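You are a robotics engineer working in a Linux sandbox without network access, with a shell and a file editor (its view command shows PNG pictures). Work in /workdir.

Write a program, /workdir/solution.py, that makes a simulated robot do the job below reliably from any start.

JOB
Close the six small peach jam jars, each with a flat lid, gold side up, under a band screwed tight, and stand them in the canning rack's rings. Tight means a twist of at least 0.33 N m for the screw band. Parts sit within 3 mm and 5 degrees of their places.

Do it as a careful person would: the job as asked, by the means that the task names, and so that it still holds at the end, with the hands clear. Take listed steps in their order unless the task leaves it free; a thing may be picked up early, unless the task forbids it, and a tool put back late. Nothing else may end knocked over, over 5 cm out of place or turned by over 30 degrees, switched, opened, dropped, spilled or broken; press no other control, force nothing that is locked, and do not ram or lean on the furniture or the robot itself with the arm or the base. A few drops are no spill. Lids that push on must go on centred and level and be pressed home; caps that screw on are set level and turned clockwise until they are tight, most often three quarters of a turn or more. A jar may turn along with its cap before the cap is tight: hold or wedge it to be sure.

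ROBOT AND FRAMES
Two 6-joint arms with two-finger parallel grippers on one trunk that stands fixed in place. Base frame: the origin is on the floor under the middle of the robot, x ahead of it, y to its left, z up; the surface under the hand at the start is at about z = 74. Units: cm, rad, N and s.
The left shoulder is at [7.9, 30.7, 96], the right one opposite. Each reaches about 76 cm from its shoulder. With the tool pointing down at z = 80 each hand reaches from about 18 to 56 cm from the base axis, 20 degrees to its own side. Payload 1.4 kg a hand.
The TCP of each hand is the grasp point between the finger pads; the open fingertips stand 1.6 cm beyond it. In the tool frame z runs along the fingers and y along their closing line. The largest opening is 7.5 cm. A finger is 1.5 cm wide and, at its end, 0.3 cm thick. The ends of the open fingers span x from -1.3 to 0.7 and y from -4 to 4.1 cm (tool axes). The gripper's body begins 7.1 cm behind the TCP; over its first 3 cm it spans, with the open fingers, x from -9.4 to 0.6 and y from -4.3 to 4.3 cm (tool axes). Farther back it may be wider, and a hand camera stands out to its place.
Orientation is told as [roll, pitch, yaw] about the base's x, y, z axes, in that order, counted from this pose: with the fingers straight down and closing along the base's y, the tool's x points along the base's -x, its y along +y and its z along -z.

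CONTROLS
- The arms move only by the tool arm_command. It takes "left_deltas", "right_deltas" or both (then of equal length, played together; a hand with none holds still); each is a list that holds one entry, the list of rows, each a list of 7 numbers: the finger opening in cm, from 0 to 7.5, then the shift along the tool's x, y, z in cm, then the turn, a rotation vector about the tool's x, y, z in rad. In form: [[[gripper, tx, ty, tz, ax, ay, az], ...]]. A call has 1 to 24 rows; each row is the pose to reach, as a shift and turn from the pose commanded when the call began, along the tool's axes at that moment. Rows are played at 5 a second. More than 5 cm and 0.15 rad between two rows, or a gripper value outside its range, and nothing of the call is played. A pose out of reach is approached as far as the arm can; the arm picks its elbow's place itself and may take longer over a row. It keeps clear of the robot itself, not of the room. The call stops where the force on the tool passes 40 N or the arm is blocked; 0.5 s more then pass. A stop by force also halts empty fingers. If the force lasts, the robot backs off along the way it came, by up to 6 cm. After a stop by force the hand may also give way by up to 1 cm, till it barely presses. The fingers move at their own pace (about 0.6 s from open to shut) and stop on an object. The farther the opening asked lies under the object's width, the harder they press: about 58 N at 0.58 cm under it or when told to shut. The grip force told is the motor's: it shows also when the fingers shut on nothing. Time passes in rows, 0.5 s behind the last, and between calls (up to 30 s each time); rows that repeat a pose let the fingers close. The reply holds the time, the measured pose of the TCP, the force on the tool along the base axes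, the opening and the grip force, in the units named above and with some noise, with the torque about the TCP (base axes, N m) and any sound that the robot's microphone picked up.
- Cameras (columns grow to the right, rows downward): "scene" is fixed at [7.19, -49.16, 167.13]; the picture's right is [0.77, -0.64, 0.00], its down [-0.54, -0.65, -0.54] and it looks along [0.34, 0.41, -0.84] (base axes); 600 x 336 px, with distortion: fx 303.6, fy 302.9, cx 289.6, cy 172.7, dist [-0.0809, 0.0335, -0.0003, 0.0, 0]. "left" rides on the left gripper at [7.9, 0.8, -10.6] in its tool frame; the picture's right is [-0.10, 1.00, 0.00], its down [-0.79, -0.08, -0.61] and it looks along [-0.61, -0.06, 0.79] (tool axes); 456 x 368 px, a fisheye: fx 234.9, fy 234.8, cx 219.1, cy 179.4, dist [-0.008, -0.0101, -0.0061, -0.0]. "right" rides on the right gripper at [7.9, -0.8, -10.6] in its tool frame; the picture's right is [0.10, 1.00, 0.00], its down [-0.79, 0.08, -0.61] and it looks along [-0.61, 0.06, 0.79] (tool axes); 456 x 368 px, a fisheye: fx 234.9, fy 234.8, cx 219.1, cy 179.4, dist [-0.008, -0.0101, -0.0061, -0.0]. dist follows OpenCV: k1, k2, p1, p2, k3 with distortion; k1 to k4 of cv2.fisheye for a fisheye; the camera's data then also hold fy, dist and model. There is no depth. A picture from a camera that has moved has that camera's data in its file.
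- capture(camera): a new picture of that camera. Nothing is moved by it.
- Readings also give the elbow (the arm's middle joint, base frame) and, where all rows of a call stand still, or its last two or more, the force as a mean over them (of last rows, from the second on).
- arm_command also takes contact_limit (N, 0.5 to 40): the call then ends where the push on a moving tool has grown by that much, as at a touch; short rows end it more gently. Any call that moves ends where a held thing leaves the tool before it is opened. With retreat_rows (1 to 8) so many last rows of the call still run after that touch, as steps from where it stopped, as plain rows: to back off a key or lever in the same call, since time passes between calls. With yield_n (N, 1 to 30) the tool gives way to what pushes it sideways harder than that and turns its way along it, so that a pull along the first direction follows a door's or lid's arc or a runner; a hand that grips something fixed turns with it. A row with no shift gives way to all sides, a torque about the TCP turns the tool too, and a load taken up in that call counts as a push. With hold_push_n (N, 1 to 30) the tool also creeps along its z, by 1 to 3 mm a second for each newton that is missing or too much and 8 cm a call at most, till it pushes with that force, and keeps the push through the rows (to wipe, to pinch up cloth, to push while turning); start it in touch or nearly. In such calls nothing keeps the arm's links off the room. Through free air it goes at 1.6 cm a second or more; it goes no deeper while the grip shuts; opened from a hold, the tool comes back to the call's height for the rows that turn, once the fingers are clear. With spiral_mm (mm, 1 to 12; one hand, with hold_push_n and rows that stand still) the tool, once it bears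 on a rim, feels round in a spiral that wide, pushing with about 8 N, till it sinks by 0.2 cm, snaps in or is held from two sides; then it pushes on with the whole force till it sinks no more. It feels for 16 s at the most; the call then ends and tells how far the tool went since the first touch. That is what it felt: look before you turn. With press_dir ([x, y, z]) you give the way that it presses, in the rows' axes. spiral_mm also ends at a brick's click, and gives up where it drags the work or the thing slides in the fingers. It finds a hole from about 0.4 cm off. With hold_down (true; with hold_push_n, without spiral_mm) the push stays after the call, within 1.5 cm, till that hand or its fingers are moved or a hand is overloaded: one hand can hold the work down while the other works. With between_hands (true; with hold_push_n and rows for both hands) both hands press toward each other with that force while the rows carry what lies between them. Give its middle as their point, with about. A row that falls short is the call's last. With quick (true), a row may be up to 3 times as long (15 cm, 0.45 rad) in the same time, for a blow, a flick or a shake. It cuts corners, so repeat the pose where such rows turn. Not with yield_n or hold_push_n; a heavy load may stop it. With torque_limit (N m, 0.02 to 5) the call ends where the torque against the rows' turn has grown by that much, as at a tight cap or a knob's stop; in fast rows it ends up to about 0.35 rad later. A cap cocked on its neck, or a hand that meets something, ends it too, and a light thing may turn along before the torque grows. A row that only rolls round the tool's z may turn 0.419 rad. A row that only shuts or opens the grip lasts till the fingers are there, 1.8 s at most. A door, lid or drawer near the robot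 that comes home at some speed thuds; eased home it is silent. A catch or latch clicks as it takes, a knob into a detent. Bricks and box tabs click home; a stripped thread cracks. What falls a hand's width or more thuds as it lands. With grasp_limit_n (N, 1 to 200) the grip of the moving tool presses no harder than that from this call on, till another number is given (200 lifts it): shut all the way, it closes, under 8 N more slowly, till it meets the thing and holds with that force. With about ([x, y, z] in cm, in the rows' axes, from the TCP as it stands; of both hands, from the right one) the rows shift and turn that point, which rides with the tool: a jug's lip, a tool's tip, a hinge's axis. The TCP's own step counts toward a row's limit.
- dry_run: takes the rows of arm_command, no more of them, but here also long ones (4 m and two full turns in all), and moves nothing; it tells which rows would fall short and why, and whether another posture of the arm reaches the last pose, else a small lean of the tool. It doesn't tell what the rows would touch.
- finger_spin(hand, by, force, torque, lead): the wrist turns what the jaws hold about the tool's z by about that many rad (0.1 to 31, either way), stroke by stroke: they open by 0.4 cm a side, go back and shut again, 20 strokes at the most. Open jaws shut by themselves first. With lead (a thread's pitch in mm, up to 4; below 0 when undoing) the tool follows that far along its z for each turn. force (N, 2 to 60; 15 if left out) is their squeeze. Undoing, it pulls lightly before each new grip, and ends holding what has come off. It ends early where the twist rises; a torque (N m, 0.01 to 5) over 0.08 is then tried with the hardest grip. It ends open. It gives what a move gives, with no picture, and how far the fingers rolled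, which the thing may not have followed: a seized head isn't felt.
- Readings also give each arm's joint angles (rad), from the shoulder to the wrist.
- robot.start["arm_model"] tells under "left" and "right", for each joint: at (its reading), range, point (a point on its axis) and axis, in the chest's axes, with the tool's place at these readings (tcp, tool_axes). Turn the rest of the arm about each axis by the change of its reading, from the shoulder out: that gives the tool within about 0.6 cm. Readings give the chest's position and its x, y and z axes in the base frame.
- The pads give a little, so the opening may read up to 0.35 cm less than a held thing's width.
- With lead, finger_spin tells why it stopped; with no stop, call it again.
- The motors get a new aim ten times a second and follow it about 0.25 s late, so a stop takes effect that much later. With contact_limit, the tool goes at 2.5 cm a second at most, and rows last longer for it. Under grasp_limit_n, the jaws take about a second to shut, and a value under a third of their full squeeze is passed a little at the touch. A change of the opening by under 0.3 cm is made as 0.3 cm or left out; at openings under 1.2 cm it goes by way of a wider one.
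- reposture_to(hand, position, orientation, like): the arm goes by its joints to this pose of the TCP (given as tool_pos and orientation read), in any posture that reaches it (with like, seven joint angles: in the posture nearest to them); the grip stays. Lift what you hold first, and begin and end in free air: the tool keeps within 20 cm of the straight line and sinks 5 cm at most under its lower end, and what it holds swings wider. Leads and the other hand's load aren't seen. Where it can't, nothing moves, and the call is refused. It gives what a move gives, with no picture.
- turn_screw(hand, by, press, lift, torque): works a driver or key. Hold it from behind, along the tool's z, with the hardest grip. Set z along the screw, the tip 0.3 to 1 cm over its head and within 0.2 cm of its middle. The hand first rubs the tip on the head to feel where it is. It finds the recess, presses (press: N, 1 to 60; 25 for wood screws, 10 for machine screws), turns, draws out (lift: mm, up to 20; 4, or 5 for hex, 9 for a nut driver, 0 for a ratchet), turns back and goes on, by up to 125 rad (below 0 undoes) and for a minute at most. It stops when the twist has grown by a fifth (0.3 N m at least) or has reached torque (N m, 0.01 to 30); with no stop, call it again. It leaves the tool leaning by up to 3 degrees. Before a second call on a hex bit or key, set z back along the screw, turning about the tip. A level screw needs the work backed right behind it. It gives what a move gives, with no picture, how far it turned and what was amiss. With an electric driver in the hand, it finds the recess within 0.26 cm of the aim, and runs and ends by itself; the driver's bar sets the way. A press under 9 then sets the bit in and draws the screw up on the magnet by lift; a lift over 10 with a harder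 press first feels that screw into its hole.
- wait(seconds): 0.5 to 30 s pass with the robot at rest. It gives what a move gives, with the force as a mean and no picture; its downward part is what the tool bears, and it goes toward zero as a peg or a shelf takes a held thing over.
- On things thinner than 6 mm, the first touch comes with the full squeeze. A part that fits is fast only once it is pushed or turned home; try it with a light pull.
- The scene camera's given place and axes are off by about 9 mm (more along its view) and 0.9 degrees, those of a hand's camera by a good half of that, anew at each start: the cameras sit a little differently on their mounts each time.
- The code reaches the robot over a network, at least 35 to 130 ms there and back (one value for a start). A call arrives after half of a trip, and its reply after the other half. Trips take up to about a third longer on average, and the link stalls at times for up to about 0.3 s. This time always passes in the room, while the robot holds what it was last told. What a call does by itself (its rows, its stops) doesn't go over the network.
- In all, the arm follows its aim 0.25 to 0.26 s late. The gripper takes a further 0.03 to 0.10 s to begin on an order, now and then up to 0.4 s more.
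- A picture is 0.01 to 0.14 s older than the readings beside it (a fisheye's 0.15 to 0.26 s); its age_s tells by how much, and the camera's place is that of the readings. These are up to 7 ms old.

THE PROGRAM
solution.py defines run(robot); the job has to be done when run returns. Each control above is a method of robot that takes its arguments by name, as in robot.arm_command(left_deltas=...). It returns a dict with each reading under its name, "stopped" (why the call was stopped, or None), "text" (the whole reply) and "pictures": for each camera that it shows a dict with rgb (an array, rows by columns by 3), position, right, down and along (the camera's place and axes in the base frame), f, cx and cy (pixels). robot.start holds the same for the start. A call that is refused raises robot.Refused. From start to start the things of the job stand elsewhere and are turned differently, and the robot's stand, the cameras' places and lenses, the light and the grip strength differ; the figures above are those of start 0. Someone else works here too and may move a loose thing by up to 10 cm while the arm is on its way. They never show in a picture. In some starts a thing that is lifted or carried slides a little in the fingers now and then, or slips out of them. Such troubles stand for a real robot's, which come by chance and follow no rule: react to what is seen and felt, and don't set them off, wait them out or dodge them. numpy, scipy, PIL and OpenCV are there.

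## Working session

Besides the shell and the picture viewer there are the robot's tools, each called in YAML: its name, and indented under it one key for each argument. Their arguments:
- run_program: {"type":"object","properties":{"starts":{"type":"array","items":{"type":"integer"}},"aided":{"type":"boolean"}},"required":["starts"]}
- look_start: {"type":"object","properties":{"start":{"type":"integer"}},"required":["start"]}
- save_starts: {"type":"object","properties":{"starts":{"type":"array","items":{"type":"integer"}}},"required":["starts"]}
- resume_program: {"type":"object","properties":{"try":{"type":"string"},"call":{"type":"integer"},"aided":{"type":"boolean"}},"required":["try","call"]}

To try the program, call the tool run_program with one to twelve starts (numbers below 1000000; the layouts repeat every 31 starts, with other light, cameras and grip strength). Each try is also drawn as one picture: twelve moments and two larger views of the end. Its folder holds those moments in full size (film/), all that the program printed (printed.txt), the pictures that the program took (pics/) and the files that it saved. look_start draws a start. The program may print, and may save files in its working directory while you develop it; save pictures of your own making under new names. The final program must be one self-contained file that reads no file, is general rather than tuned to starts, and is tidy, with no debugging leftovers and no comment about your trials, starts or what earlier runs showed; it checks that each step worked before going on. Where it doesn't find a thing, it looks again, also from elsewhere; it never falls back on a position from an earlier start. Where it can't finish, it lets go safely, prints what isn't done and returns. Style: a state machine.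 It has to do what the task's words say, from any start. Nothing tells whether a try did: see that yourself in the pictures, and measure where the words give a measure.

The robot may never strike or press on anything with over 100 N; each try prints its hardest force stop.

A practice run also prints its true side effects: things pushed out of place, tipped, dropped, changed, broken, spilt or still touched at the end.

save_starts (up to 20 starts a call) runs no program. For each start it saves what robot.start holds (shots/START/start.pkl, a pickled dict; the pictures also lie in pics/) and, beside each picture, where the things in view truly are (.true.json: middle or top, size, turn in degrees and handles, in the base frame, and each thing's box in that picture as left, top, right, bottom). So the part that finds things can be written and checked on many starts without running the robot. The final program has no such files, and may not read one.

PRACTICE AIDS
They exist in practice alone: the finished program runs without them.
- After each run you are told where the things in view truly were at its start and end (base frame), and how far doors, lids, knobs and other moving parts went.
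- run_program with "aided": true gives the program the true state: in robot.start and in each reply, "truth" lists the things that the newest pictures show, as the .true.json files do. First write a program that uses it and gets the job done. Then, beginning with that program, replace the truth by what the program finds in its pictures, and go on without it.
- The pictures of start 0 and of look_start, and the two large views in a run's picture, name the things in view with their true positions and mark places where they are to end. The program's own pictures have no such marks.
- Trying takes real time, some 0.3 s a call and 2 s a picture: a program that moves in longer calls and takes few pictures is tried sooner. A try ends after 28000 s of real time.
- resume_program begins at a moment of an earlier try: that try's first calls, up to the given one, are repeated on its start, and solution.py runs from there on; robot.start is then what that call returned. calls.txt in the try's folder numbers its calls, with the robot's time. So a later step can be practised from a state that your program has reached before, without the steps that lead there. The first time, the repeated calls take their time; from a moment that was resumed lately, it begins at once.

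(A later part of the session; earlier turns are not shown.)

View /workdir/tmp/a.png

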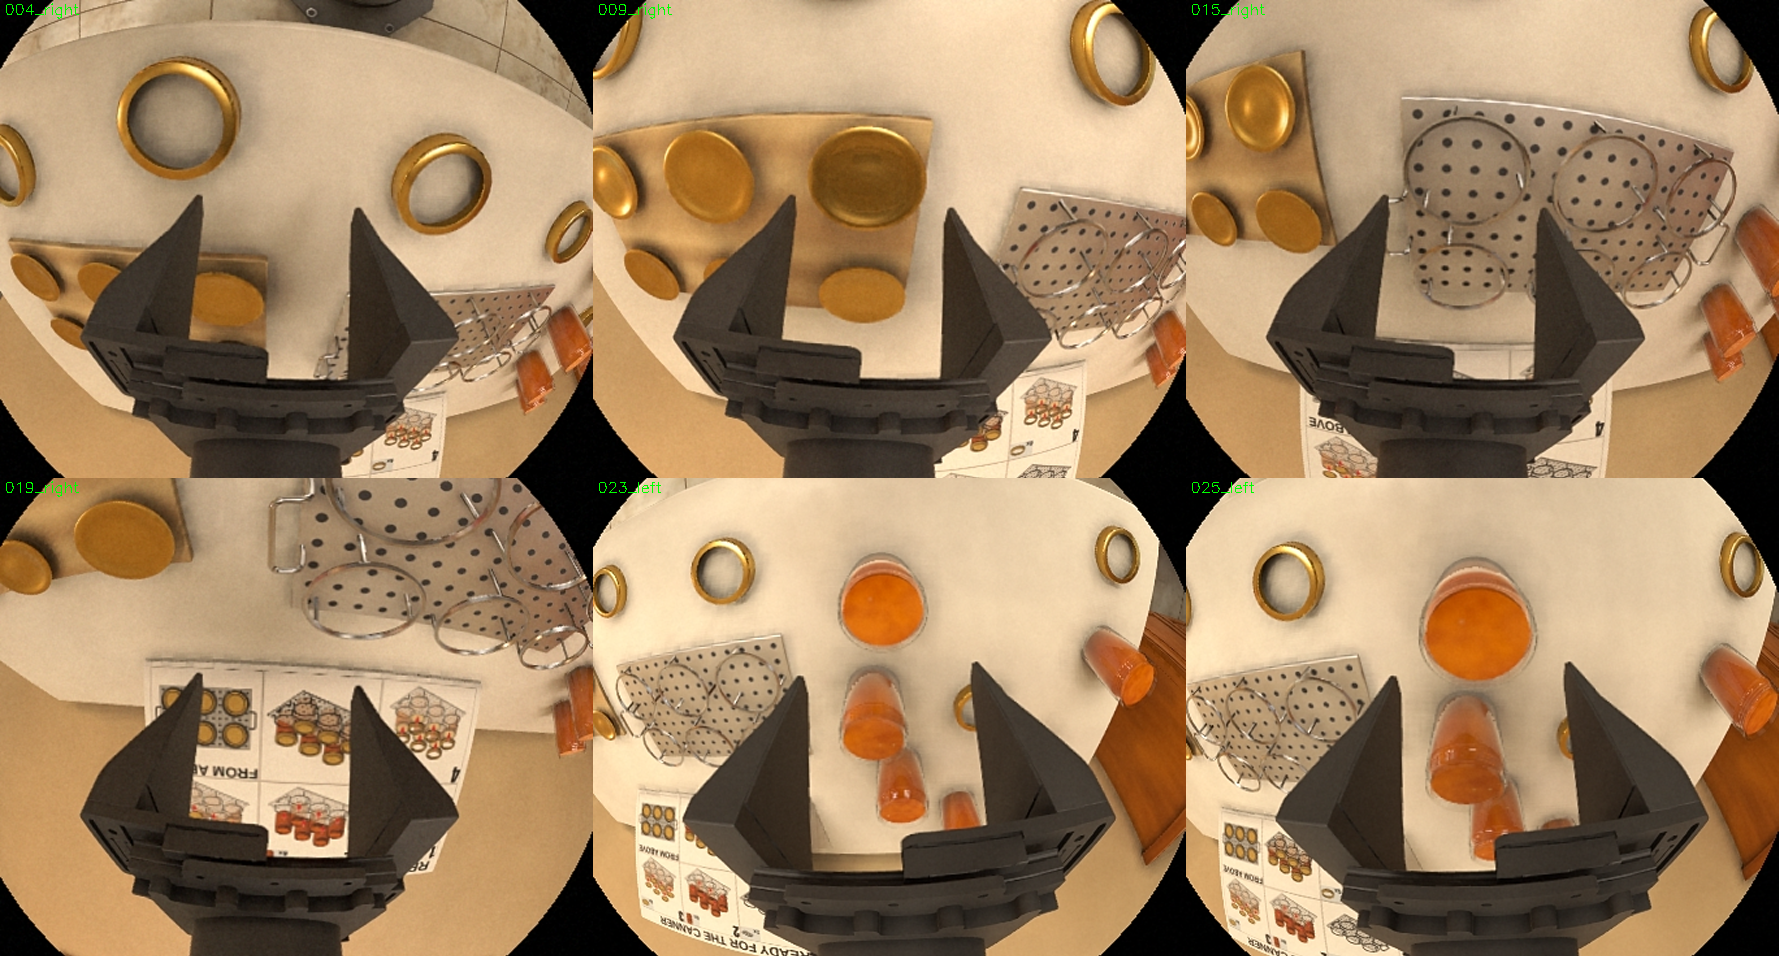

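View /workdir/tmp/b.png

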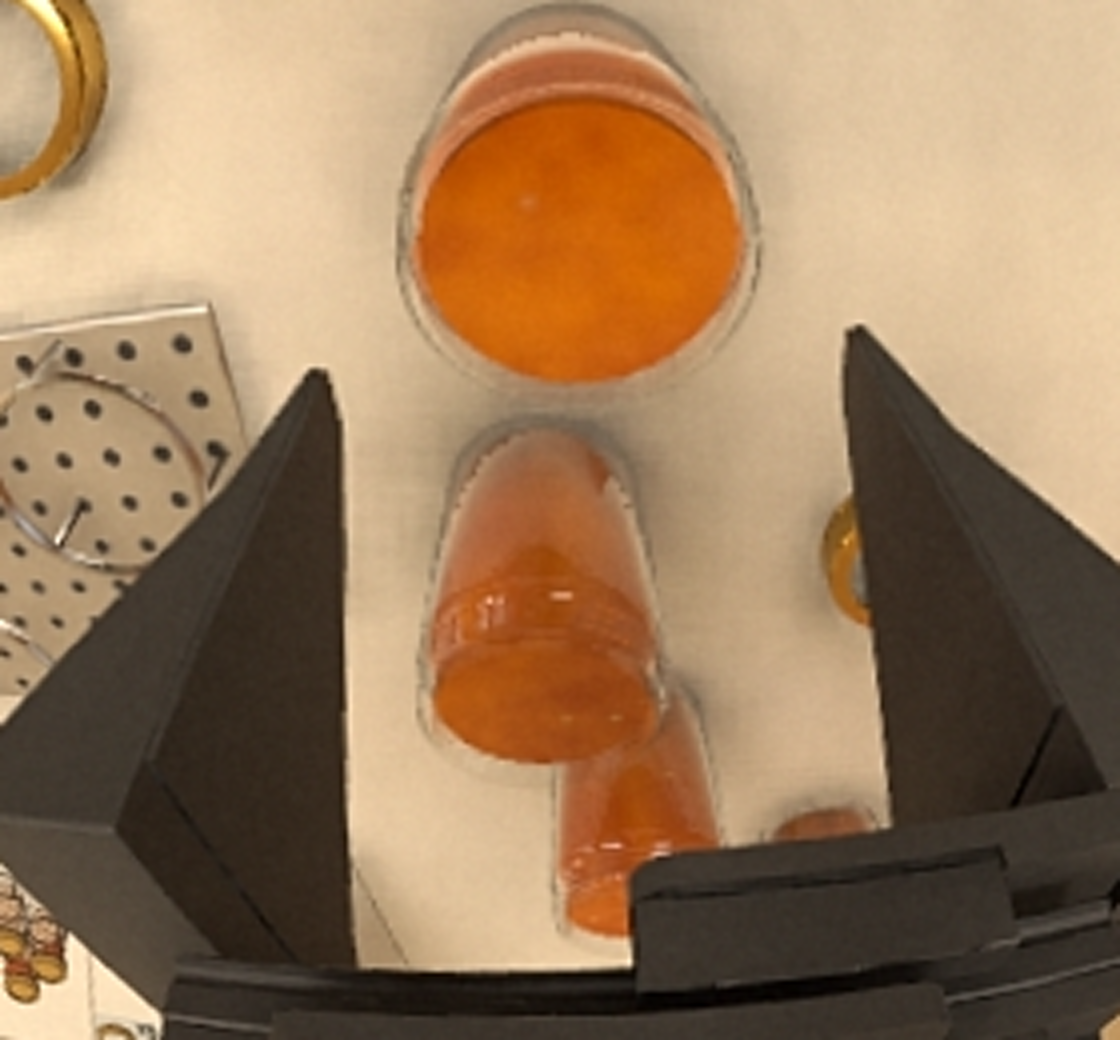

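```bash
cd /workdir; mkdir -p dev; cat > dev/geo.py <<'E'
import numpy as np, cv2, json
from scipy.spatial.transform import Rotation as Rot
R0=np.diag([-1.,1,-1])
def rv(w): return Rot.from_rotvec(w).as_matrix()
def lg(R): return Rot.from_matrix(R).as_rotvec()
def T_(R,p):
    T=np.eye(4); T[:3,:3]=R; T[:3,3]=p; return T
def inv(T): return T_(T[:3,:3].T,-T[:3,:3].T@T[:3,3])
def ap(T,P): return np.asarray(P)@T[:3,:3].T+T[:3,3]
def ex(x): return T_(rv(x[3:]),x[:3])
def pose(r,h): return T_(Rot.from_euler('xyz',r[h+'_orientation']).as_matrix()@R0,r[h+'_tool_pos'])
def campose(p):
    U,_,V=np.linalg.svd(np.array([p['right'],p['down'],p['along']],float).T)
    return T_(U@V,p['position'])
def proj(p,P):
    P=np.asarray(P,float); d=p['dist']
    if p['model']=='fisheye':
        r=np.hypot(P[...,0],P[...,1])+1e-12; t=np.arctan2(r,P[...,2]); t2=t*t
        s=t*(1+t2*(d[0]+t2*(d[1]+t2*(d[2]+t2*d[3]))))/r
        x,y=P[...,0]*s,P[...,1]*s
    else:
        a,b=P[...,0]/P[...,2],P[...,1]/P[...,2]; r2=a*a+b*b
        k=1+r2*(d[0]+r2*(d[1]+r2*d[4]))
        x=a*k+2*d[2]*a*b+d[3]*(r2+2*a*a); y=b*k+d[2]*(r2+2*b*b)+2*d[3]*a*b
    return np.stack([x*p['f']+p['cx'],y*p['fy']+p['cy']],-1)
def unproj(p,uv):
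    uv=np.asarray(uv,float); d=p['dist']
    x,y=(uv[...,0]-p['cx'])/p['f'],(uv[...,1]-p['cy'])/p['fy']
    if p['model']=='fisheye':
        td=np.hypot(x,y)+1e-12; t=td.copy()
        for _ in range(8):
            t2=t*t; t=td/(1+t2*(d[0]+t2*(d[1]+t2*(d[2]+t2*d[3]))))
        return np.stack([x/td*np.sin(t),y/td*np.sin(t),np.cos(t)],-1)
    a,b=x.copy(),y.copy()
    for _ in range(10):
        r2=a*a+b*b; k=1+r2*(d[0]+r2*(d[1]+r2*d[4]))
        a,b=(x-2*d[2]*a*b-d[3]*(r2+2*a*a))/k,(y-d[2]*(r2+2*b*b)-2*d[3]*a*b)/k
    v=np.stack([a,b,np.ones_like(a)],-1); return v/np.linalg.norm(v,axis=-1,keepdims=True)
def onplane(p,T,uv,z):
    d=unproj(p,uv)@T[:3,:3].T; return T[:3,3]+d*((z-T[2,3])/d[...,2])[...,None]
def loadpic(path):
    p=json.load(open(path[:-4]+'.json')); p['rgb']=cv2.imread(path)[...,::-1].copy(); return p
def topview(p,T,x0,x1,y0,y1,z,s):
    X,Y=np.meshgrid(np.arange(x1,x0,-1/s),np.arange(y1,y0,-1/s),indexing='ij')
    uv=proj(p,ap(inv(T),np.stack([X,Y,np.full_like(X,z)],-1))).astype(np.float32)
    return cv2.remap(p['rgb'],uv[...,0],uv[...,1],cv2.INTER_CUBIC)
J=[0,1,3,4,5,6]
class Kin:
    def __init__(s,m,chest=(0,0,96.)):
        s.q0=np.array(m['at'])[J]; s.lim=np.array(m['range'])[J]
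        s.pt=np.array(m['point'])[J]+chest; s.ax=np.array(m['axis'])[J]; s.ax/=np.linalg.norm(s.ax,axis=1)[:,None]
        U,_,V=np.linalg.svd(np.array(m['tool_axes']).T); s.T0=T_(U@V,np.array(m['tcp'])+chest)
    def fk(s,q,full=False):
        T=np.eye(4); A=[];P=[]
        for i in range(6):
            A.append(T[:3,:3]@s.ax[i]); P.append(ap(T,s.pt[i]))
            R=cv2.Rodrigues(s.ax[i]*(q[i]-s.q0[i]))[0]; T=T@T_(R,s.pt[i]-R@s.pt[i])
        T=T@s.T0
        return (T,np.array(A),np.array(P)) if full else T
    def jac(s,q):
        T,A,P=s.fk(q,True); return T,np.vstack([np.cross(A,T[:3,3]-P).T,A.T])
    def ik(s,G,q,it=40):
        q=np.array(q,float); W=np.array([1,1,1,15,15,15.])
        for _ in range(it):
            T,Jm=s.jac(q); e=np.r_[G[:3,3]-T[:3,3],cv2.Rodrigues(G[:3,:3]@T[:3,:3].T)[0].ravel()]*W
            if np.abs(e).max()<0.01: return q,True
            Jm=Jm*W[:,None]; dq=np.linalg.solve(Jm.T@Jm+0.05*np.eye(6),Jm.T@e)
            q=np.clip(q+dq*min(1,0.4/np.abs(dq).max()),s.lim[:,0],s.lim[:,1])
        return q,False
def toolR(az,tilt,spin=0):
    return rv([0,0,az])@rv([0,-tilt,0])@R0@rv([0,0,spin])
E
cat > tmp/t1.py <<'E'
import sys; sys.path.insert(0,'dev')
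from geo import *
import pickle
d=pickle.load(open('shots/0/start.pkl','rb'))
k=Kin(d['arm_model']['right'])
for q,p in [([0.396, 0.269, 1.925, 0.946, 1.564, 0.394],[31.47, -17.4, 88.0]),([-0.209, 0.209, 2.005, 0.915, 1.562, -0.208],[31.91, -36.3, 87.79])]:
    print(k.fk(q)[:3,3],p)
print('max reach r by z and tilt')
for z in (76,80,84,88,92,96):
    row=[]
    for t in (0,10,20,30,40,50,60,90):
        q=k.q0; ok_r=[]
        for r in np.arange(8,80,1.):
            q1,ok=k.ik(T_(toolR(0,np.radians(t)),[6+r,-30,z]),[0,0.5,1.7,1.0-np.radians(t),1.57,0],80)
            if ok: ok_r.append(int(r))
        row.append((min(ok_r),max(ok_r)) if ok_r else None)
    print(z,row)
p=loadpic('runs/003_start0/pics/015_right.png')
im=topview(p,campose(p),38,64,-16,22,74.3,30)
cv2.imwrite('tmp/a.png',im[...,::-1])
for s in range(0,20,2):
    d=pickle.load(open(f'shots/{s}/start.pkl','rb'))
    for h in ('left','right'):
        p=d['pictures'][h]; X=inv(pose(d,h))@campose(p)
        print(s,h,X[:3,3].round(2),np.degrees(lg(X[:3,:3])).round(1),p['f'],p['fy'],p['cx'],p['cy'],p['dist'],p['rgb'].shape)
    p=d['pictures']['scene'];print(p['f'],p['rgb'].shape,p['model'])
E
python3 tmp/t1.py
```

```text
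[ 31.49385837 -17.38652865  88.00297174] [31.47, -17.4, 88.0]
[ 31.93628262 -36.28040854  87.84662261] [31.91, -36.3, 87.79]
max reach r by z and tilt
76 [(8, 49), (10, 53), (14, 57), (19, 61), (23, 65), (26, 69), (32, 72), (58, 75)]
80 [(8, 48), (8, 52), (9, 57), (15, 61), (21, 65), (26, 69), (30, 72), (57, 76)]
84 [(8, 47), (8, 51), (8, 56), (8, 60), (12, 64), (23, 68), (29, 72), (54, 77)]
88 [(8, 46), (8, 50), (8, 55), (8, 59), (10, 63), (15, 68), (24, 71), (50, 77)]
92 [(8, 44), (8, 49), (8, 53), (8, 58), (8, 62), (13, 67), (17, 70), (43, 77)]
96 [(8, 40), (8, 46), (8, 51), (8, 56), (8, 61), (9, 65), (15, 69), (34, 77)]
0 left [  7.99   0.82 -10.64] [-28.4 -31.3  91.9] 234.9 234.8 219.1 179.4 [-0.008  -0.0101 -0.0061 -0.    ] (368, 456, 3)
0 right [  7.92  -0.8  -10.64] [-30.6 -27.6  81.1] 234.9 234.8 219.1 179.4 [-0.008  -0.0101 -0.0061 -0.    ] (368, 456, 3)
303.6 (336, 600, 3) radial
2 left [  7.98   0.83 -10.64] [-28.3 -31.5  91.6] 234.9 234.8 219.1 179.4 [-0.008  -0.0101 -0.0061 -0.    ] (368, 456, 3)
2 right [  7.92  -0.77 -10.62] [-30.4 -27.8  81.1] 234.9 234.8 219.1 179.4 [-0.008  -0.0101 -0.0061 -0.    ] (368, 456, 3)
426.8 (336, 600, 3) radial
4 left [  7.96   0.85 -10.67] [-28.4 -31.4  91.9] 234.9 234.8 219.1 179.4 [-0.008  -0.0101 -0.0061 -0.    ] (368, 456, 3)
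4 right [  7.94  -0.84 -10.64] [-30.6 -27.6  81.2] 234.9 234.8 219.1 179.4 [-0.008  -0.0101 -0.0061 -0.    ] (368, 456, 3)
426.8 (336, 600, 3) radial
6 left [  7.95   0.81 -10.64] [-28.5 -31.5  91.7] 234.9 234.8 219.1 179.4 [-0.008  -0.0101 -0.0061 -0.    ] (368, 456, 3)
6 right [  7.93  -0.82 -10.66] [-30.6 -27.7  81.1] 234.9 234.8 219.1 179.4 [-0.008  -0.0101 -0.0061 -0.    ] (368, 456, 3)
350.9 (336, 600, 3) radial
8 left [  7.99   0.85 -10.65] [-28.4 -31.4  91.8] 234.9 234.8 219.1 179.4 [-0.008  -0.0101 -0.0061 -0.    ] (368, 456, 3)
8 right [  7.9   -0.82 -10.65] [-30.4 -27.7  81.2] 234.9 234.8 219.1 179.4 [-0.008  -0.0101 -0.0061 -0.    ] (368, 456, 3)
382.4 (336, 600, 3) radial
10 left [  7.98   0.73 -10.63] [-28.5 -31.3  91.6] 234.9 234.8 219.1 179.4 [-0.008  -0.0101 -0.0061 -0.    ] (368, 456, 3)
10 right [  7.95  -0.77 -10.63] [-30.6 -27.6  81.1] 234.9 234.8 219.1 179.4 [-0.008  -0.0101 -0.0061 -0.    ] (368, 456, 3)
302.1 (336, 600, 3) radial
12 left [  7.96   0.74 -10.66] [-28.4 -31.4  91.7] 234.9 234.8 219.1 179.4 [-0.008  -0.0101 -0.0061 -0.    ] (368, 456, 3)
12 right [  7.95  -0.74 -10.64] [-30.5 -27.8  81.1] 234.9 234.8 219.1 179.4 [-0.008  -0.0101 -0.0061 -0.    ] (368, 456, 3)
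391.7 (336, 600, 3) radial
14 left [  7.91   0.8  -10.66] [-28.4 -31.3  91.9] 234.9 234.8 219.1 179.4 [-0.008  -0.0101 -0.0061 -0.    ] (368, 456, 3)
14 right [  7.94  -0.8  -10.64] [-30.6 -27.6  81.2] 234.9 234.8 219.1 179.4 [-0.008  -0.0101 -0.0061 -0.    ] (368, 456, 3)
289.5 (336, 600, 3) radial
16 left [  7.95   0.8  -10.65] [-28.4 -31.4  91.6] 234.9 234.8 219.1 179.4 [-0.008  -0.0101 -0.0061 -0.    ] (368, 456, 3)
16 right [  7.96  -0.79 -10.67] [-30.6 -27.7  81. ] 234.9 234.8 219.1 179.4 [-0.008  -0.0101 -0.0061 -0.    ] (368, 456, 3)
426.8 (336, 600, 3) radial
18 left [  7.89   0.79 -10.61] [-28.4 -31.3  91.8] 234.9 234.8 219.1 179.4 [-0.008  -0.0101 -0.0061 -0.    ] (368, 456, 3)
18 right [  7.96  -0.79 -10.62] [-30.6 -27.6  81. ] 234.9 234.8 219.1 179.4 [-0.008  -0.0101 -0.0061 -0.    ] (368, 456, 3)
380.0 (336, 600, 3) radial
```

View /workdir/tmp/a.png

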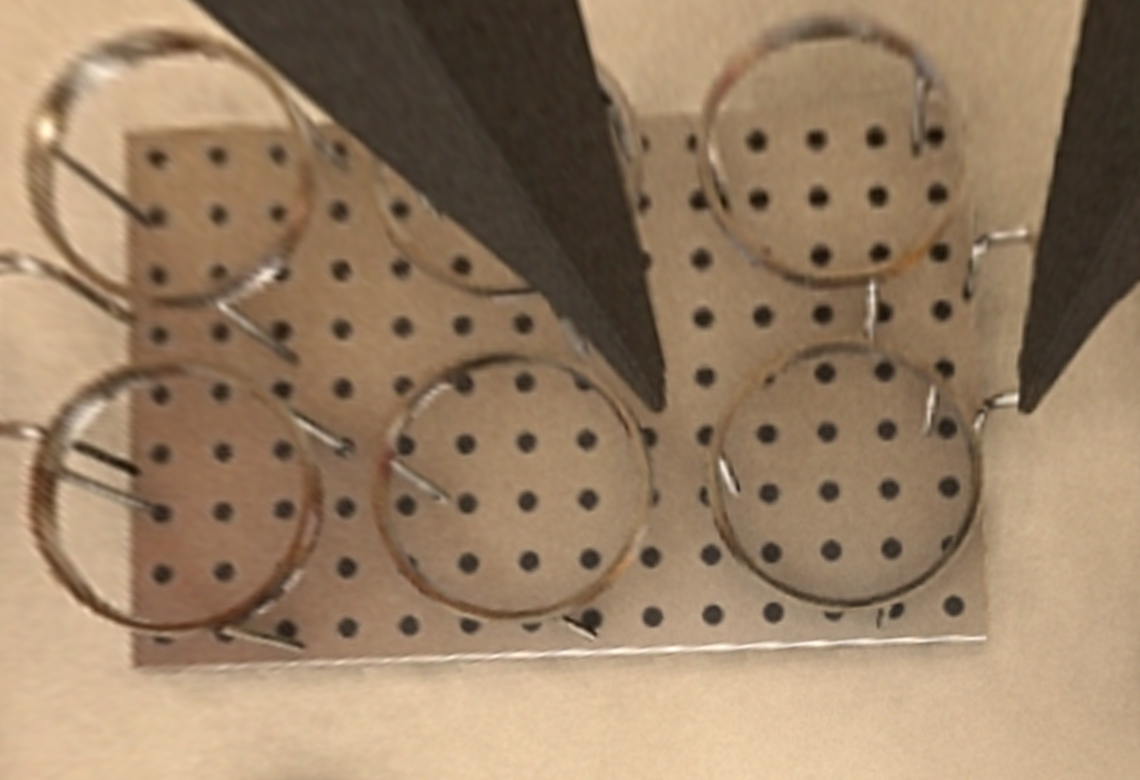

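```bash
cd /workdir; cat > dev/xarm.py <<'E'
import pickle,time
class X:
    """experiment helper"""
    def __init__(s,robot,model=None):
        s.robot=robot; s.r=robot.start; s.log=[]
        m=model or robot.start['arm_model']
        s.kin={h:Kin(m[h]) for h in ('left','right')}
        s.cmd={h:pose(s.r,h) for h in ('left','right')}
        s.g={h:7.5 for h in ('left','right')}
        s.log.append(('start',dict(robot.start)))
    def q(s,h): return np.array(s.r[h+'_joint angles'])[J]
    def pose(s,h): return pose(s.r,h)
    def rows(s,h,Ts,g=None,**kw):
        if g is not None: s.g[h]=g
        r=None
        for i in range(0,len(Ts),24):
            rows=[]
            for T in Ts[i:i+24]:
                D=inv(s.cmd[h])@T; rows.append([float(s.g[h]),*map(float,D[:3,3]),*map(float,lg(D[:3,:3]))])
            r=s.robot.arm_command(**{h+'_deltas':[rows]},**kw); s.r=r; s.cmd[h]=Ts[i:i+24][-1].copy()
            s.log.append(('move',h,s.cmd[h].copy(),{k:v for k,v in r.items() if k!='pictures'}))
            if r['stopped']:
                print('STOP',r['stopped']); s.cmd[h]=s.pose(h); break
        return r
    def line(s,A,B,v=4,w=0.14):
        d=B[:3,3]-A[:3,3]; a=lg(B[:3,:3]@A[:3,:3].T)
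        n=max(1,int(np.ceil(max(np.linalg.norm(d)/v,np.linalg.norm(a)/w))))
        return [T_(rv(a*k/n)@A[:3,:3],A[:3,3]+d*k/n) for k in range(1,n+1)]
    def ok(s,h,Ts):
        q=s.q(h)
        for T in Ts:
            q,ok=s.kin[h].ik(T,q)
            if not ok or np.any(q<s.kin[h].lim[:,0]+0.03) or np.any(q>s.kin[h].lim[:,1]-0.03): return False
        return True
    def go(s,h,T,g=None,hold=1,v=4,w=0.14,**kw):
        Ts=s.line(s.cmd[h],T,v,w)
        if not s.ok(h,Ts): print('unreachable',h,T[:3,3]); return None
        return s.rows(h,Ts+[T]*hold,g,**kw)
    def cap(s,c,tag=''):
        r=s.robot.capture(camera=c); p=r['pictures'][c]
        s.log.append(('pic',c,tag,p,{k:v for k,v in s.r.items() if k!='pictures'},r.get('truth'),s.cmd[c].copy() if c in s.cmd else None)); return p
    def save(s): pickle.dump(s.log,open('log.pkl','wb'))
E
cat > dev/e_cal.py <<'E'
def run(robot):
    x=X(robot); rng=np.random.default_rng(1)
    rack=[t for t in robot.start['truth'] if 'rack' in t['name']][0]; c=np.array(rack['centre'])
    base={'left':np.array([6,30.]),'right':np.array([6,-30.])}
    home={'left':T_(toolR(0,0),[28,45,97]),'right':T_(toolR(0,0),[28,-42,97])}
    for h in home: x.go(h,home[h])
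    for h in home:
        for g in (7.5,5,2.5,0):
            x.go(h,home[h],g=g,hold=4); x.cap(h,'g')
        x.go(h,home[h],g=7.5,hold=4)
        n=0
        for it in range(2000):
            p=c+[rng.uniform(-24,4),rng.uniform(-16,16),0]; p[2]=rng.uniform(88,100)
            az=np.arctan2(*(p[:2]-base[h])[::-1])
            R=rv([0,0,az+rng.uniform(-.3,.3)])@rv([0,-rng.uniform(-0.1,0.8),0])@R0@rv([0,0,rng.uniform(-1.7,1.7)*(rng.random()<0.6)])
            T=T_(R,p); cam=ap(T,[7.9,0,-10.6])
            if cam[2]<90 or p[0]>50 or p[0]<22 or (h=='left' and p[1]<-8) or (h=='right' and p[1]>12): continue
            v=R.T@(c-cam); v/=np.linalg.norm(v)
            if v@np.array([-0.3,0,0.95])<0.8 or v[0]<-0.62: continue
            if not x.ok(h,x.line(x.cmd[h],T)): continue
            x.go(h,T,hold=2); x.cap(h,'rack'); n+=1
            if n>=26: break
        up=x.cmd[h].copy(); up[2,3]=97; x.go(h,up); x.go(h,home[h])
    x.cap('scene'); x.save()
E
cat dev/geo.py dev/xarm.py dev/e_cal.py > solution.py
```

```text
(no output)
```

run_program:
  starts: [0,7,10,16]
  aided: true

```text
start 0: the program ran to its end; ended at 164 s after 128 calls; force stops 0; side effects: none; picture: runs/004_start0/film.png
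truly, at the start (base frame, cm): canning rack middle [51.3, 3.7, 75.6], turned -88.0 degrees; small peach jam jar middle [43.5, 56.7, 78.9], turned 111.0 degrees; flat jam lid middle [42.4, -21.0, 76.0], turned -178.0 degrees; small peach jam jar middle [72.5, 40.2, 78.9], turned -143.0 degrees; flat jam lid middle [42.7, -31.0, 76.0], turned -178.0 degrees; small peach jam jar middle [37.0, 28.5, 78.9], turned 84.0 degrees; flat jam lid middle [43.0, -41.0, 76.0], turned -178.0 degrees; small peach jam jar middle [60.8, 51.6, 78.9], turned 48.0 degrees; flat jam lid middle [52.4, -20.7, 76.0], turned -178.0 degrees; small peach jam jar middle [49.4, 27.3, 78.9], turned 119.0 degrees; flat jam lid middle [52.7, -30.7, 76.0], turned -178.0 degrees; small peach jam jar middle [61.7, 30.3, 78.9], turned -105.0 degrees; flat jam lid middle [53.0, -40.7, 76.0], turned -178.0 degrees; screw band middle [31.4, -6.5, 74.8], turned 176.0 degrees; screw band middle [52.5, 40.7, 74.8], turned 164.0 degrees; screw band middle [31.6, -17.4, 74.8], turned 177.0 degrees
truly, at the end (base frame, cm): canning rack middle [51.3, 3.7, 75.6], turned -88.0 degrees; small peach jam jar middle [43.5, 56.7, 78.9], turned 111.0 degrees; flat jam lid middle [42.4, -21.0, 76.0], turned -178.0 degrees; small peach jam jar middle [72.5, 40.2, 78.9], turned -143.0 degrees; flat jam lid middle [42.7, -31.0, 76.0], turned -178.0 degrees; small peach jam jar middle [37.0, 28.5, 78.9], turned 84.0 degrees; flat jam lid middle [43.0, -41.0, 76.0], turned -178.0 degrees; small peach jam jar middle [60.8, 51.6, 78.9], turned 48.0 degrees; flat jam lid middle [52.4, -20.7, 76.0], turned -178.0 degrees; small peach jam jar middle [49.4, 27.3, 78.9], turned 119.0 degrees; flat jam lid middle [52.7,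 -30.7, 76.0], turned -178.0 degrees; small peach jam jar middle [61.7, 30.3, 78.9], turned -105.0 degrees; flat jam lid middle [53.0, -40.7, 76.0], turned -178.0 degrees; screw band middle [31.4, -6.5, 74.8], turned 176.0 degrees; screw band middle [52.5, 40.7, 74.8], turned 164.0 degrees; screw band middle [31.6, -17.4, 74.8], turned 177.0 degrees
unreachable left [45.38019824 18.00101333 97.        ]

start 7: the program ran to its end; ended at 164 s after 129 calls; force stops 0; side effects: none; picture: runs/004_start7/film.png
truly, at the start (base frame, cm): canning rack middle [38.5, 5.0, 75.6], turned -90.0 degrees; small peach jam jar middle [60.6, 34.2, 78.9], turned -25.0 degrees; flat jam lid middle [36.4, -16.2, 76.0], turned 179.0 degrees; small peach jam jar middle [33.7, 40.1, 78.9], turned -178.0 degrees; flat jam lid middle [36.2, -26.1, 76.0], turned 179.0 degrees; small peach jam jar middle [20.3, 19.1, 78.9], turned -60.0 degrees; flat jam lid middle [35.9, -36.1, 76.0], turned 179.0 degrees; small peach jam jar middle [55.2, 48.9, 78.9], turned -123.0 degrees; flat jam lid middle [46.4, -16.4, 76.0], turned 179.0 degrees; small peach jam jar middle [52.8, 19.1, 78.9], turned -1.0 degrees; flat jam lid middle [46.2, -26.4, 76.0], turned 179.0 degrees; small peach jam jar middle [37.3, 29.5, 78.9], turned -120.0 degrees; flat jam lid middle [45.9, -36.4, 76.0], turned 179.0 degrees; screw band middle [22.9, -4.9, 74.8], turned 13.0 degrees; screw band middle [22.2, 32.6, 74.8], turned 15.0 degrees; screw band middle [21.3, -30.8, 74.8], turned 148.0 degrees
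truly, at the end (base frame, cm): canning rack middle [38.5, 5.0, 75.6], turned -90.0 degrees; small peach jam jar middle [60.6, 34.2, 78.9], turned -25.0 degrees; flat jam lid middle [36.4, -16.2, 76.0], turned 179.0 degrees; small peach jam jar middle [33.7, 40.1, 78.9], turned -178.0 degrees; flat jam lid middle [36.2, -26.1, 76.0], turned 179.0 degrees; small peach jam jar middle [20.3, 19.1, 78.9], turned -60.0 degrees; flat jam lid middle [35.9, -36.1, 76.0], turned 179.0 degrees; small peach jam jar middle [55.2, 48.9, 78.9], turned -123.0 degrees; flat jam lid middle [46.4, -16.4, 76.0], turned 179.0 degrees; small peach jam jar middle [52.8, 19.1, 78.9], turned -1.0 degrees; flat jam lid middle [46.2, -26.4, 76.0], turned 179.0 degrees; small peach jam jar middle [37.3, 29.5, 78.9], turned -120.0 degrees; flat jam lid middle [45.9, -36.4, 76.0], turned 179.0 degrees; screw band middle [22.9, -4.9, 74.8], turned 13.0 degrees; screw band middle [22.2, 32.6, 74.8], turned 15.0 degrees; screw band middle [21.3, -30.8, 74.8], turned 148.0 degrees

start 10: the program ran to its end; ended at 160 s after 129 calls; force stops 0; side effects: none; picture: runs/004_start10/film.png
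truly, at the start (base frame, cm): canning rack middle [43.4, 9.0, 75.6], turned -1.0 degrees; small peach jam jar middle [46.5, 52.9, 78.9], turned -151.0 degrees; flat jam lid middle [44.4, -18.7, 76.0], turned 167.0 degrees; small peach jam jar middle [42.9, 37.3, 78.9], turned -178.0 degrees; flat jam lid middle [42.1, -28.4, 76.0], turned 167.0 degrees; small peach jam jar middle [46.3, 27.1, 78.9], turned 88.0 degrees; flat jam lid middle [39.9, -38.2, 76.0], turned 167.0 degrees; small peach jam jar middle [65.9, 47.4, 78.9], turned -37.0 degrees; flat jam lid middle [54.1, -20.9, 76.0], turned 167.0 degrees; small peach jam jar middle [52.5, 39.9, 78.9], turned 180.0 degrees; flat jam lid middle [51.9, -30.6, 76.0], turned 167.0 degrees; small peach jam jar middle [62.9, 28.5, 78.9], turned -150.0 degrees; flat jam lid middle [49.7, -40.4, 76.0], turned 167.0 degrees; screw band middle [27.4, -8.0, 74.8], turned 34.0 degrees; screw band middle [33.3, 24.0, 74.8], turned -175.0 degrees; screw band middle [48.2, -7.7, 74.8], turned 157.0 degrees
truly, at the end (base frame, cm): canning rack middle [43.4, 9.0, 75.6], turned -1.0 degrees; small peach jam jar middle [46.5, 52.9, 78.9], turned -151.0 degrees; flat jam lid middle [44.4, -18.7, 76.0], turned 167.0 degrees; small peach jam jar middle [42.9, 37.3, 78.9], turned -178.0 degrees; flat jam lid middle [42.1, -28.4, 76.0], turned 167.0 degrees; small peach jam jar middle [46.3, 27.1, 78.9], turned 88.0 degrees; flat jam lid middle [39.9, -38.2, 76.0], turned 167.0 degrees; small peach jam jar middle [65.9, 47.4, 78.9], turned -37.0 degrees; flat jam lid middle [54.1, -20.9, 76.0], turned 167.0 degrees; small peach jam jar middle [52.5, 39.9, 78.9], turned 180.0 degrees; flat jam lid middle [51.9, -30.6, 76.0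], turned 167.0 degrees; small peach jam jar middle [62.9, 28.5, 78.9], turned -150.0 degrees; flat jam lid middle [49.7, -40.4, 76.0], turned 167.0 degrees; screw band middle [27.4, -8.0, 74.8], turned 34.0 degrees; screw band middle [33.3, 24.0, 74.8], turned -175.0 degrees; screw band middle [48.2, -7.7, 74.8], turned 157.0 degrees

start 16: the program ran to its end; ended at 171 s after 129 calls; force stops 0; side effects: none; picture: runs/004_start16/film.png
truly, at the start (base frame, cm): canning rack middle [43.9, 4.8, 75.6], turned -90.0 degrees; small peach jam jar middle [47.7, 55.6, 78.9], turned 179.0 degrees; flat jam lid middle [43.4, -19.0, 76.0], turned -174.0 degrees; small peach jam jar middle [63.6, 48.6, 78.9], turned 21.0 degrees; flat jam lid middle [44.5, -29.0, 76.0], turned -174.0 degrees; small peach jam jar middle [41.7, 45.5, 78.9], turned -113.0 degrees; flat jam lid middle [45.5, -38.9, 76.0], turned -174.0 degrees; small peach jam jar middle [62.3, 24.8, 78.9], turned 83.0 degrees; flat jam lid middle [53.4, -18.0, 76.0], turned -174.0 degrees; small peach jam jar middle [53.4, 40.2, 78.9], turned 1.0 degrees; flat jam lid middle [54.4, -27.9, 76.0], turned -174.0 degrees; small peach jam jar middle [45.9, 28.0, 78.9], turned 179.0 degrees; flat jam lid middle [55.5, -37.9, 76.0], turned -174.0 degrees; screw band middle [29.9, -17.4, 74.8], turned -166.0 degrees; screw band middle [27.6, -4.0, 74.8], turned -49.0 degrees; screw band middle [29.5, -28.3, 74.8], turned 3.0 degrees
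truly, at the end (base frame, cm): canning rack middle [43.9, 4.8, 75.6], turned -90.0 degrees; small peach jam jar middle [47.7, 55.6, 78.9], turned 179.0 degrees; flat jam lid middle [43.4, -19.0, 76.0], turned -174.0 degrees; small peach jam jar middle [63.6, 48.6, 78.9], turned 21.0 degrees; flat jam lid middle [44.5, -29.0, 76.0], turned -174.0 degrees; small peach jam jar middle [41.7, 45.5, 78.9], turned -113.0 degrees; flat jam lid middle [45.5, -38.9, 76.0], turned -174.0 degrees; small peach jam jar middle [62.3, 24.8, 78.9], turned 83.0 degrees; flat jam lid middle [53.4, -18.0, 76.0], turned -174.0 degrees; small peach jam jar middle [53.4, 40.2, 78.9], turned 1.0 degrees; flat jam lid middle [54.4, -27.9, 76.0], turned -174.0 degrees; small peach jam jar middle [45.9, 28.0, 78.9], turned 179.0 degrees; flat jam lid middle [55.5, -37.9, 76.0], turned -174.0 degrees; screw band middle [29.9, -17.4, 74.8], turned -166.0 degrees; screw band middle [27.6, -4.0, 74.8], turned -49.0 degrees; screw band middle [29.5, -28.3, 74.8], turned 3.0 degrees
```

```bash
cd /workdir; ls -la runs/*/log.pkl; ls -ld --time-style=full-iso runs/*/solution.py runs/*/film.png
```

```text
-rw-r--r-- 1 agent agent 32933083 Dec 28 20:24 runs/004_start0/log.pkl
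-rw-r--r-- 1 agent agent 32937696 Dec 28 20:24 runs/004_start10/log.pkl
-rw-r--r-- 1 agent agent 32937622 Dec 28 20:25 runs/004_start16/log.pkl
-rw-r--r-- 1 agent agent 32937519 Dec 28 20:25 runs/004_start7/log.pkl
-rw-r--r-- 1 agent agent 1160898 1970-01-01 00:00:00.000000000 +0000 runs/003_start0/film.png
-rw-r--r-- 1 agent agent    2035 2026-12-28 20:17:56.583827288 +0000 runs/003_start0/solution.py
-rw-r--r-- 1 agent agent 1446746 1970-01-01 00:00:00.000000000 +0000 runs/004_start0/film.png
-rw-r--r-- 1 agent agent    6846 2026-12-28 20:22:17.259099014 +0000 runs/004_start0/solution.py
-rw-r--r-- 1 agent agent 1492139 1970-01-01 00:00:00.000000000 +0000 runs/004_start10/film.png
-rw-r--r-- 1 agent agent    6846 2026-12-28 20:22:16.791044087 +0000 runs/004_start10/solution.py
-rw-r--r-- 1 agent agent 1460073 1970-01-01 00:00:00.000000000 +0000 runs/004_start16/film.png
-rw-r--r-- 1 agent agent    6846 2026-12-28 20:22:17.456094628 +0000 runs/004_start16/solution.py
-rw-r--r-- 1 agent agent 1456494 1970-01-01 00:00:00.000000000 +0000 runs/004_start7/film.png
-rw-r--r-- 1 agent agent    6846 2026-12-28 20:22:15.166525736 +0000 runs/004_start7/solution.py
```

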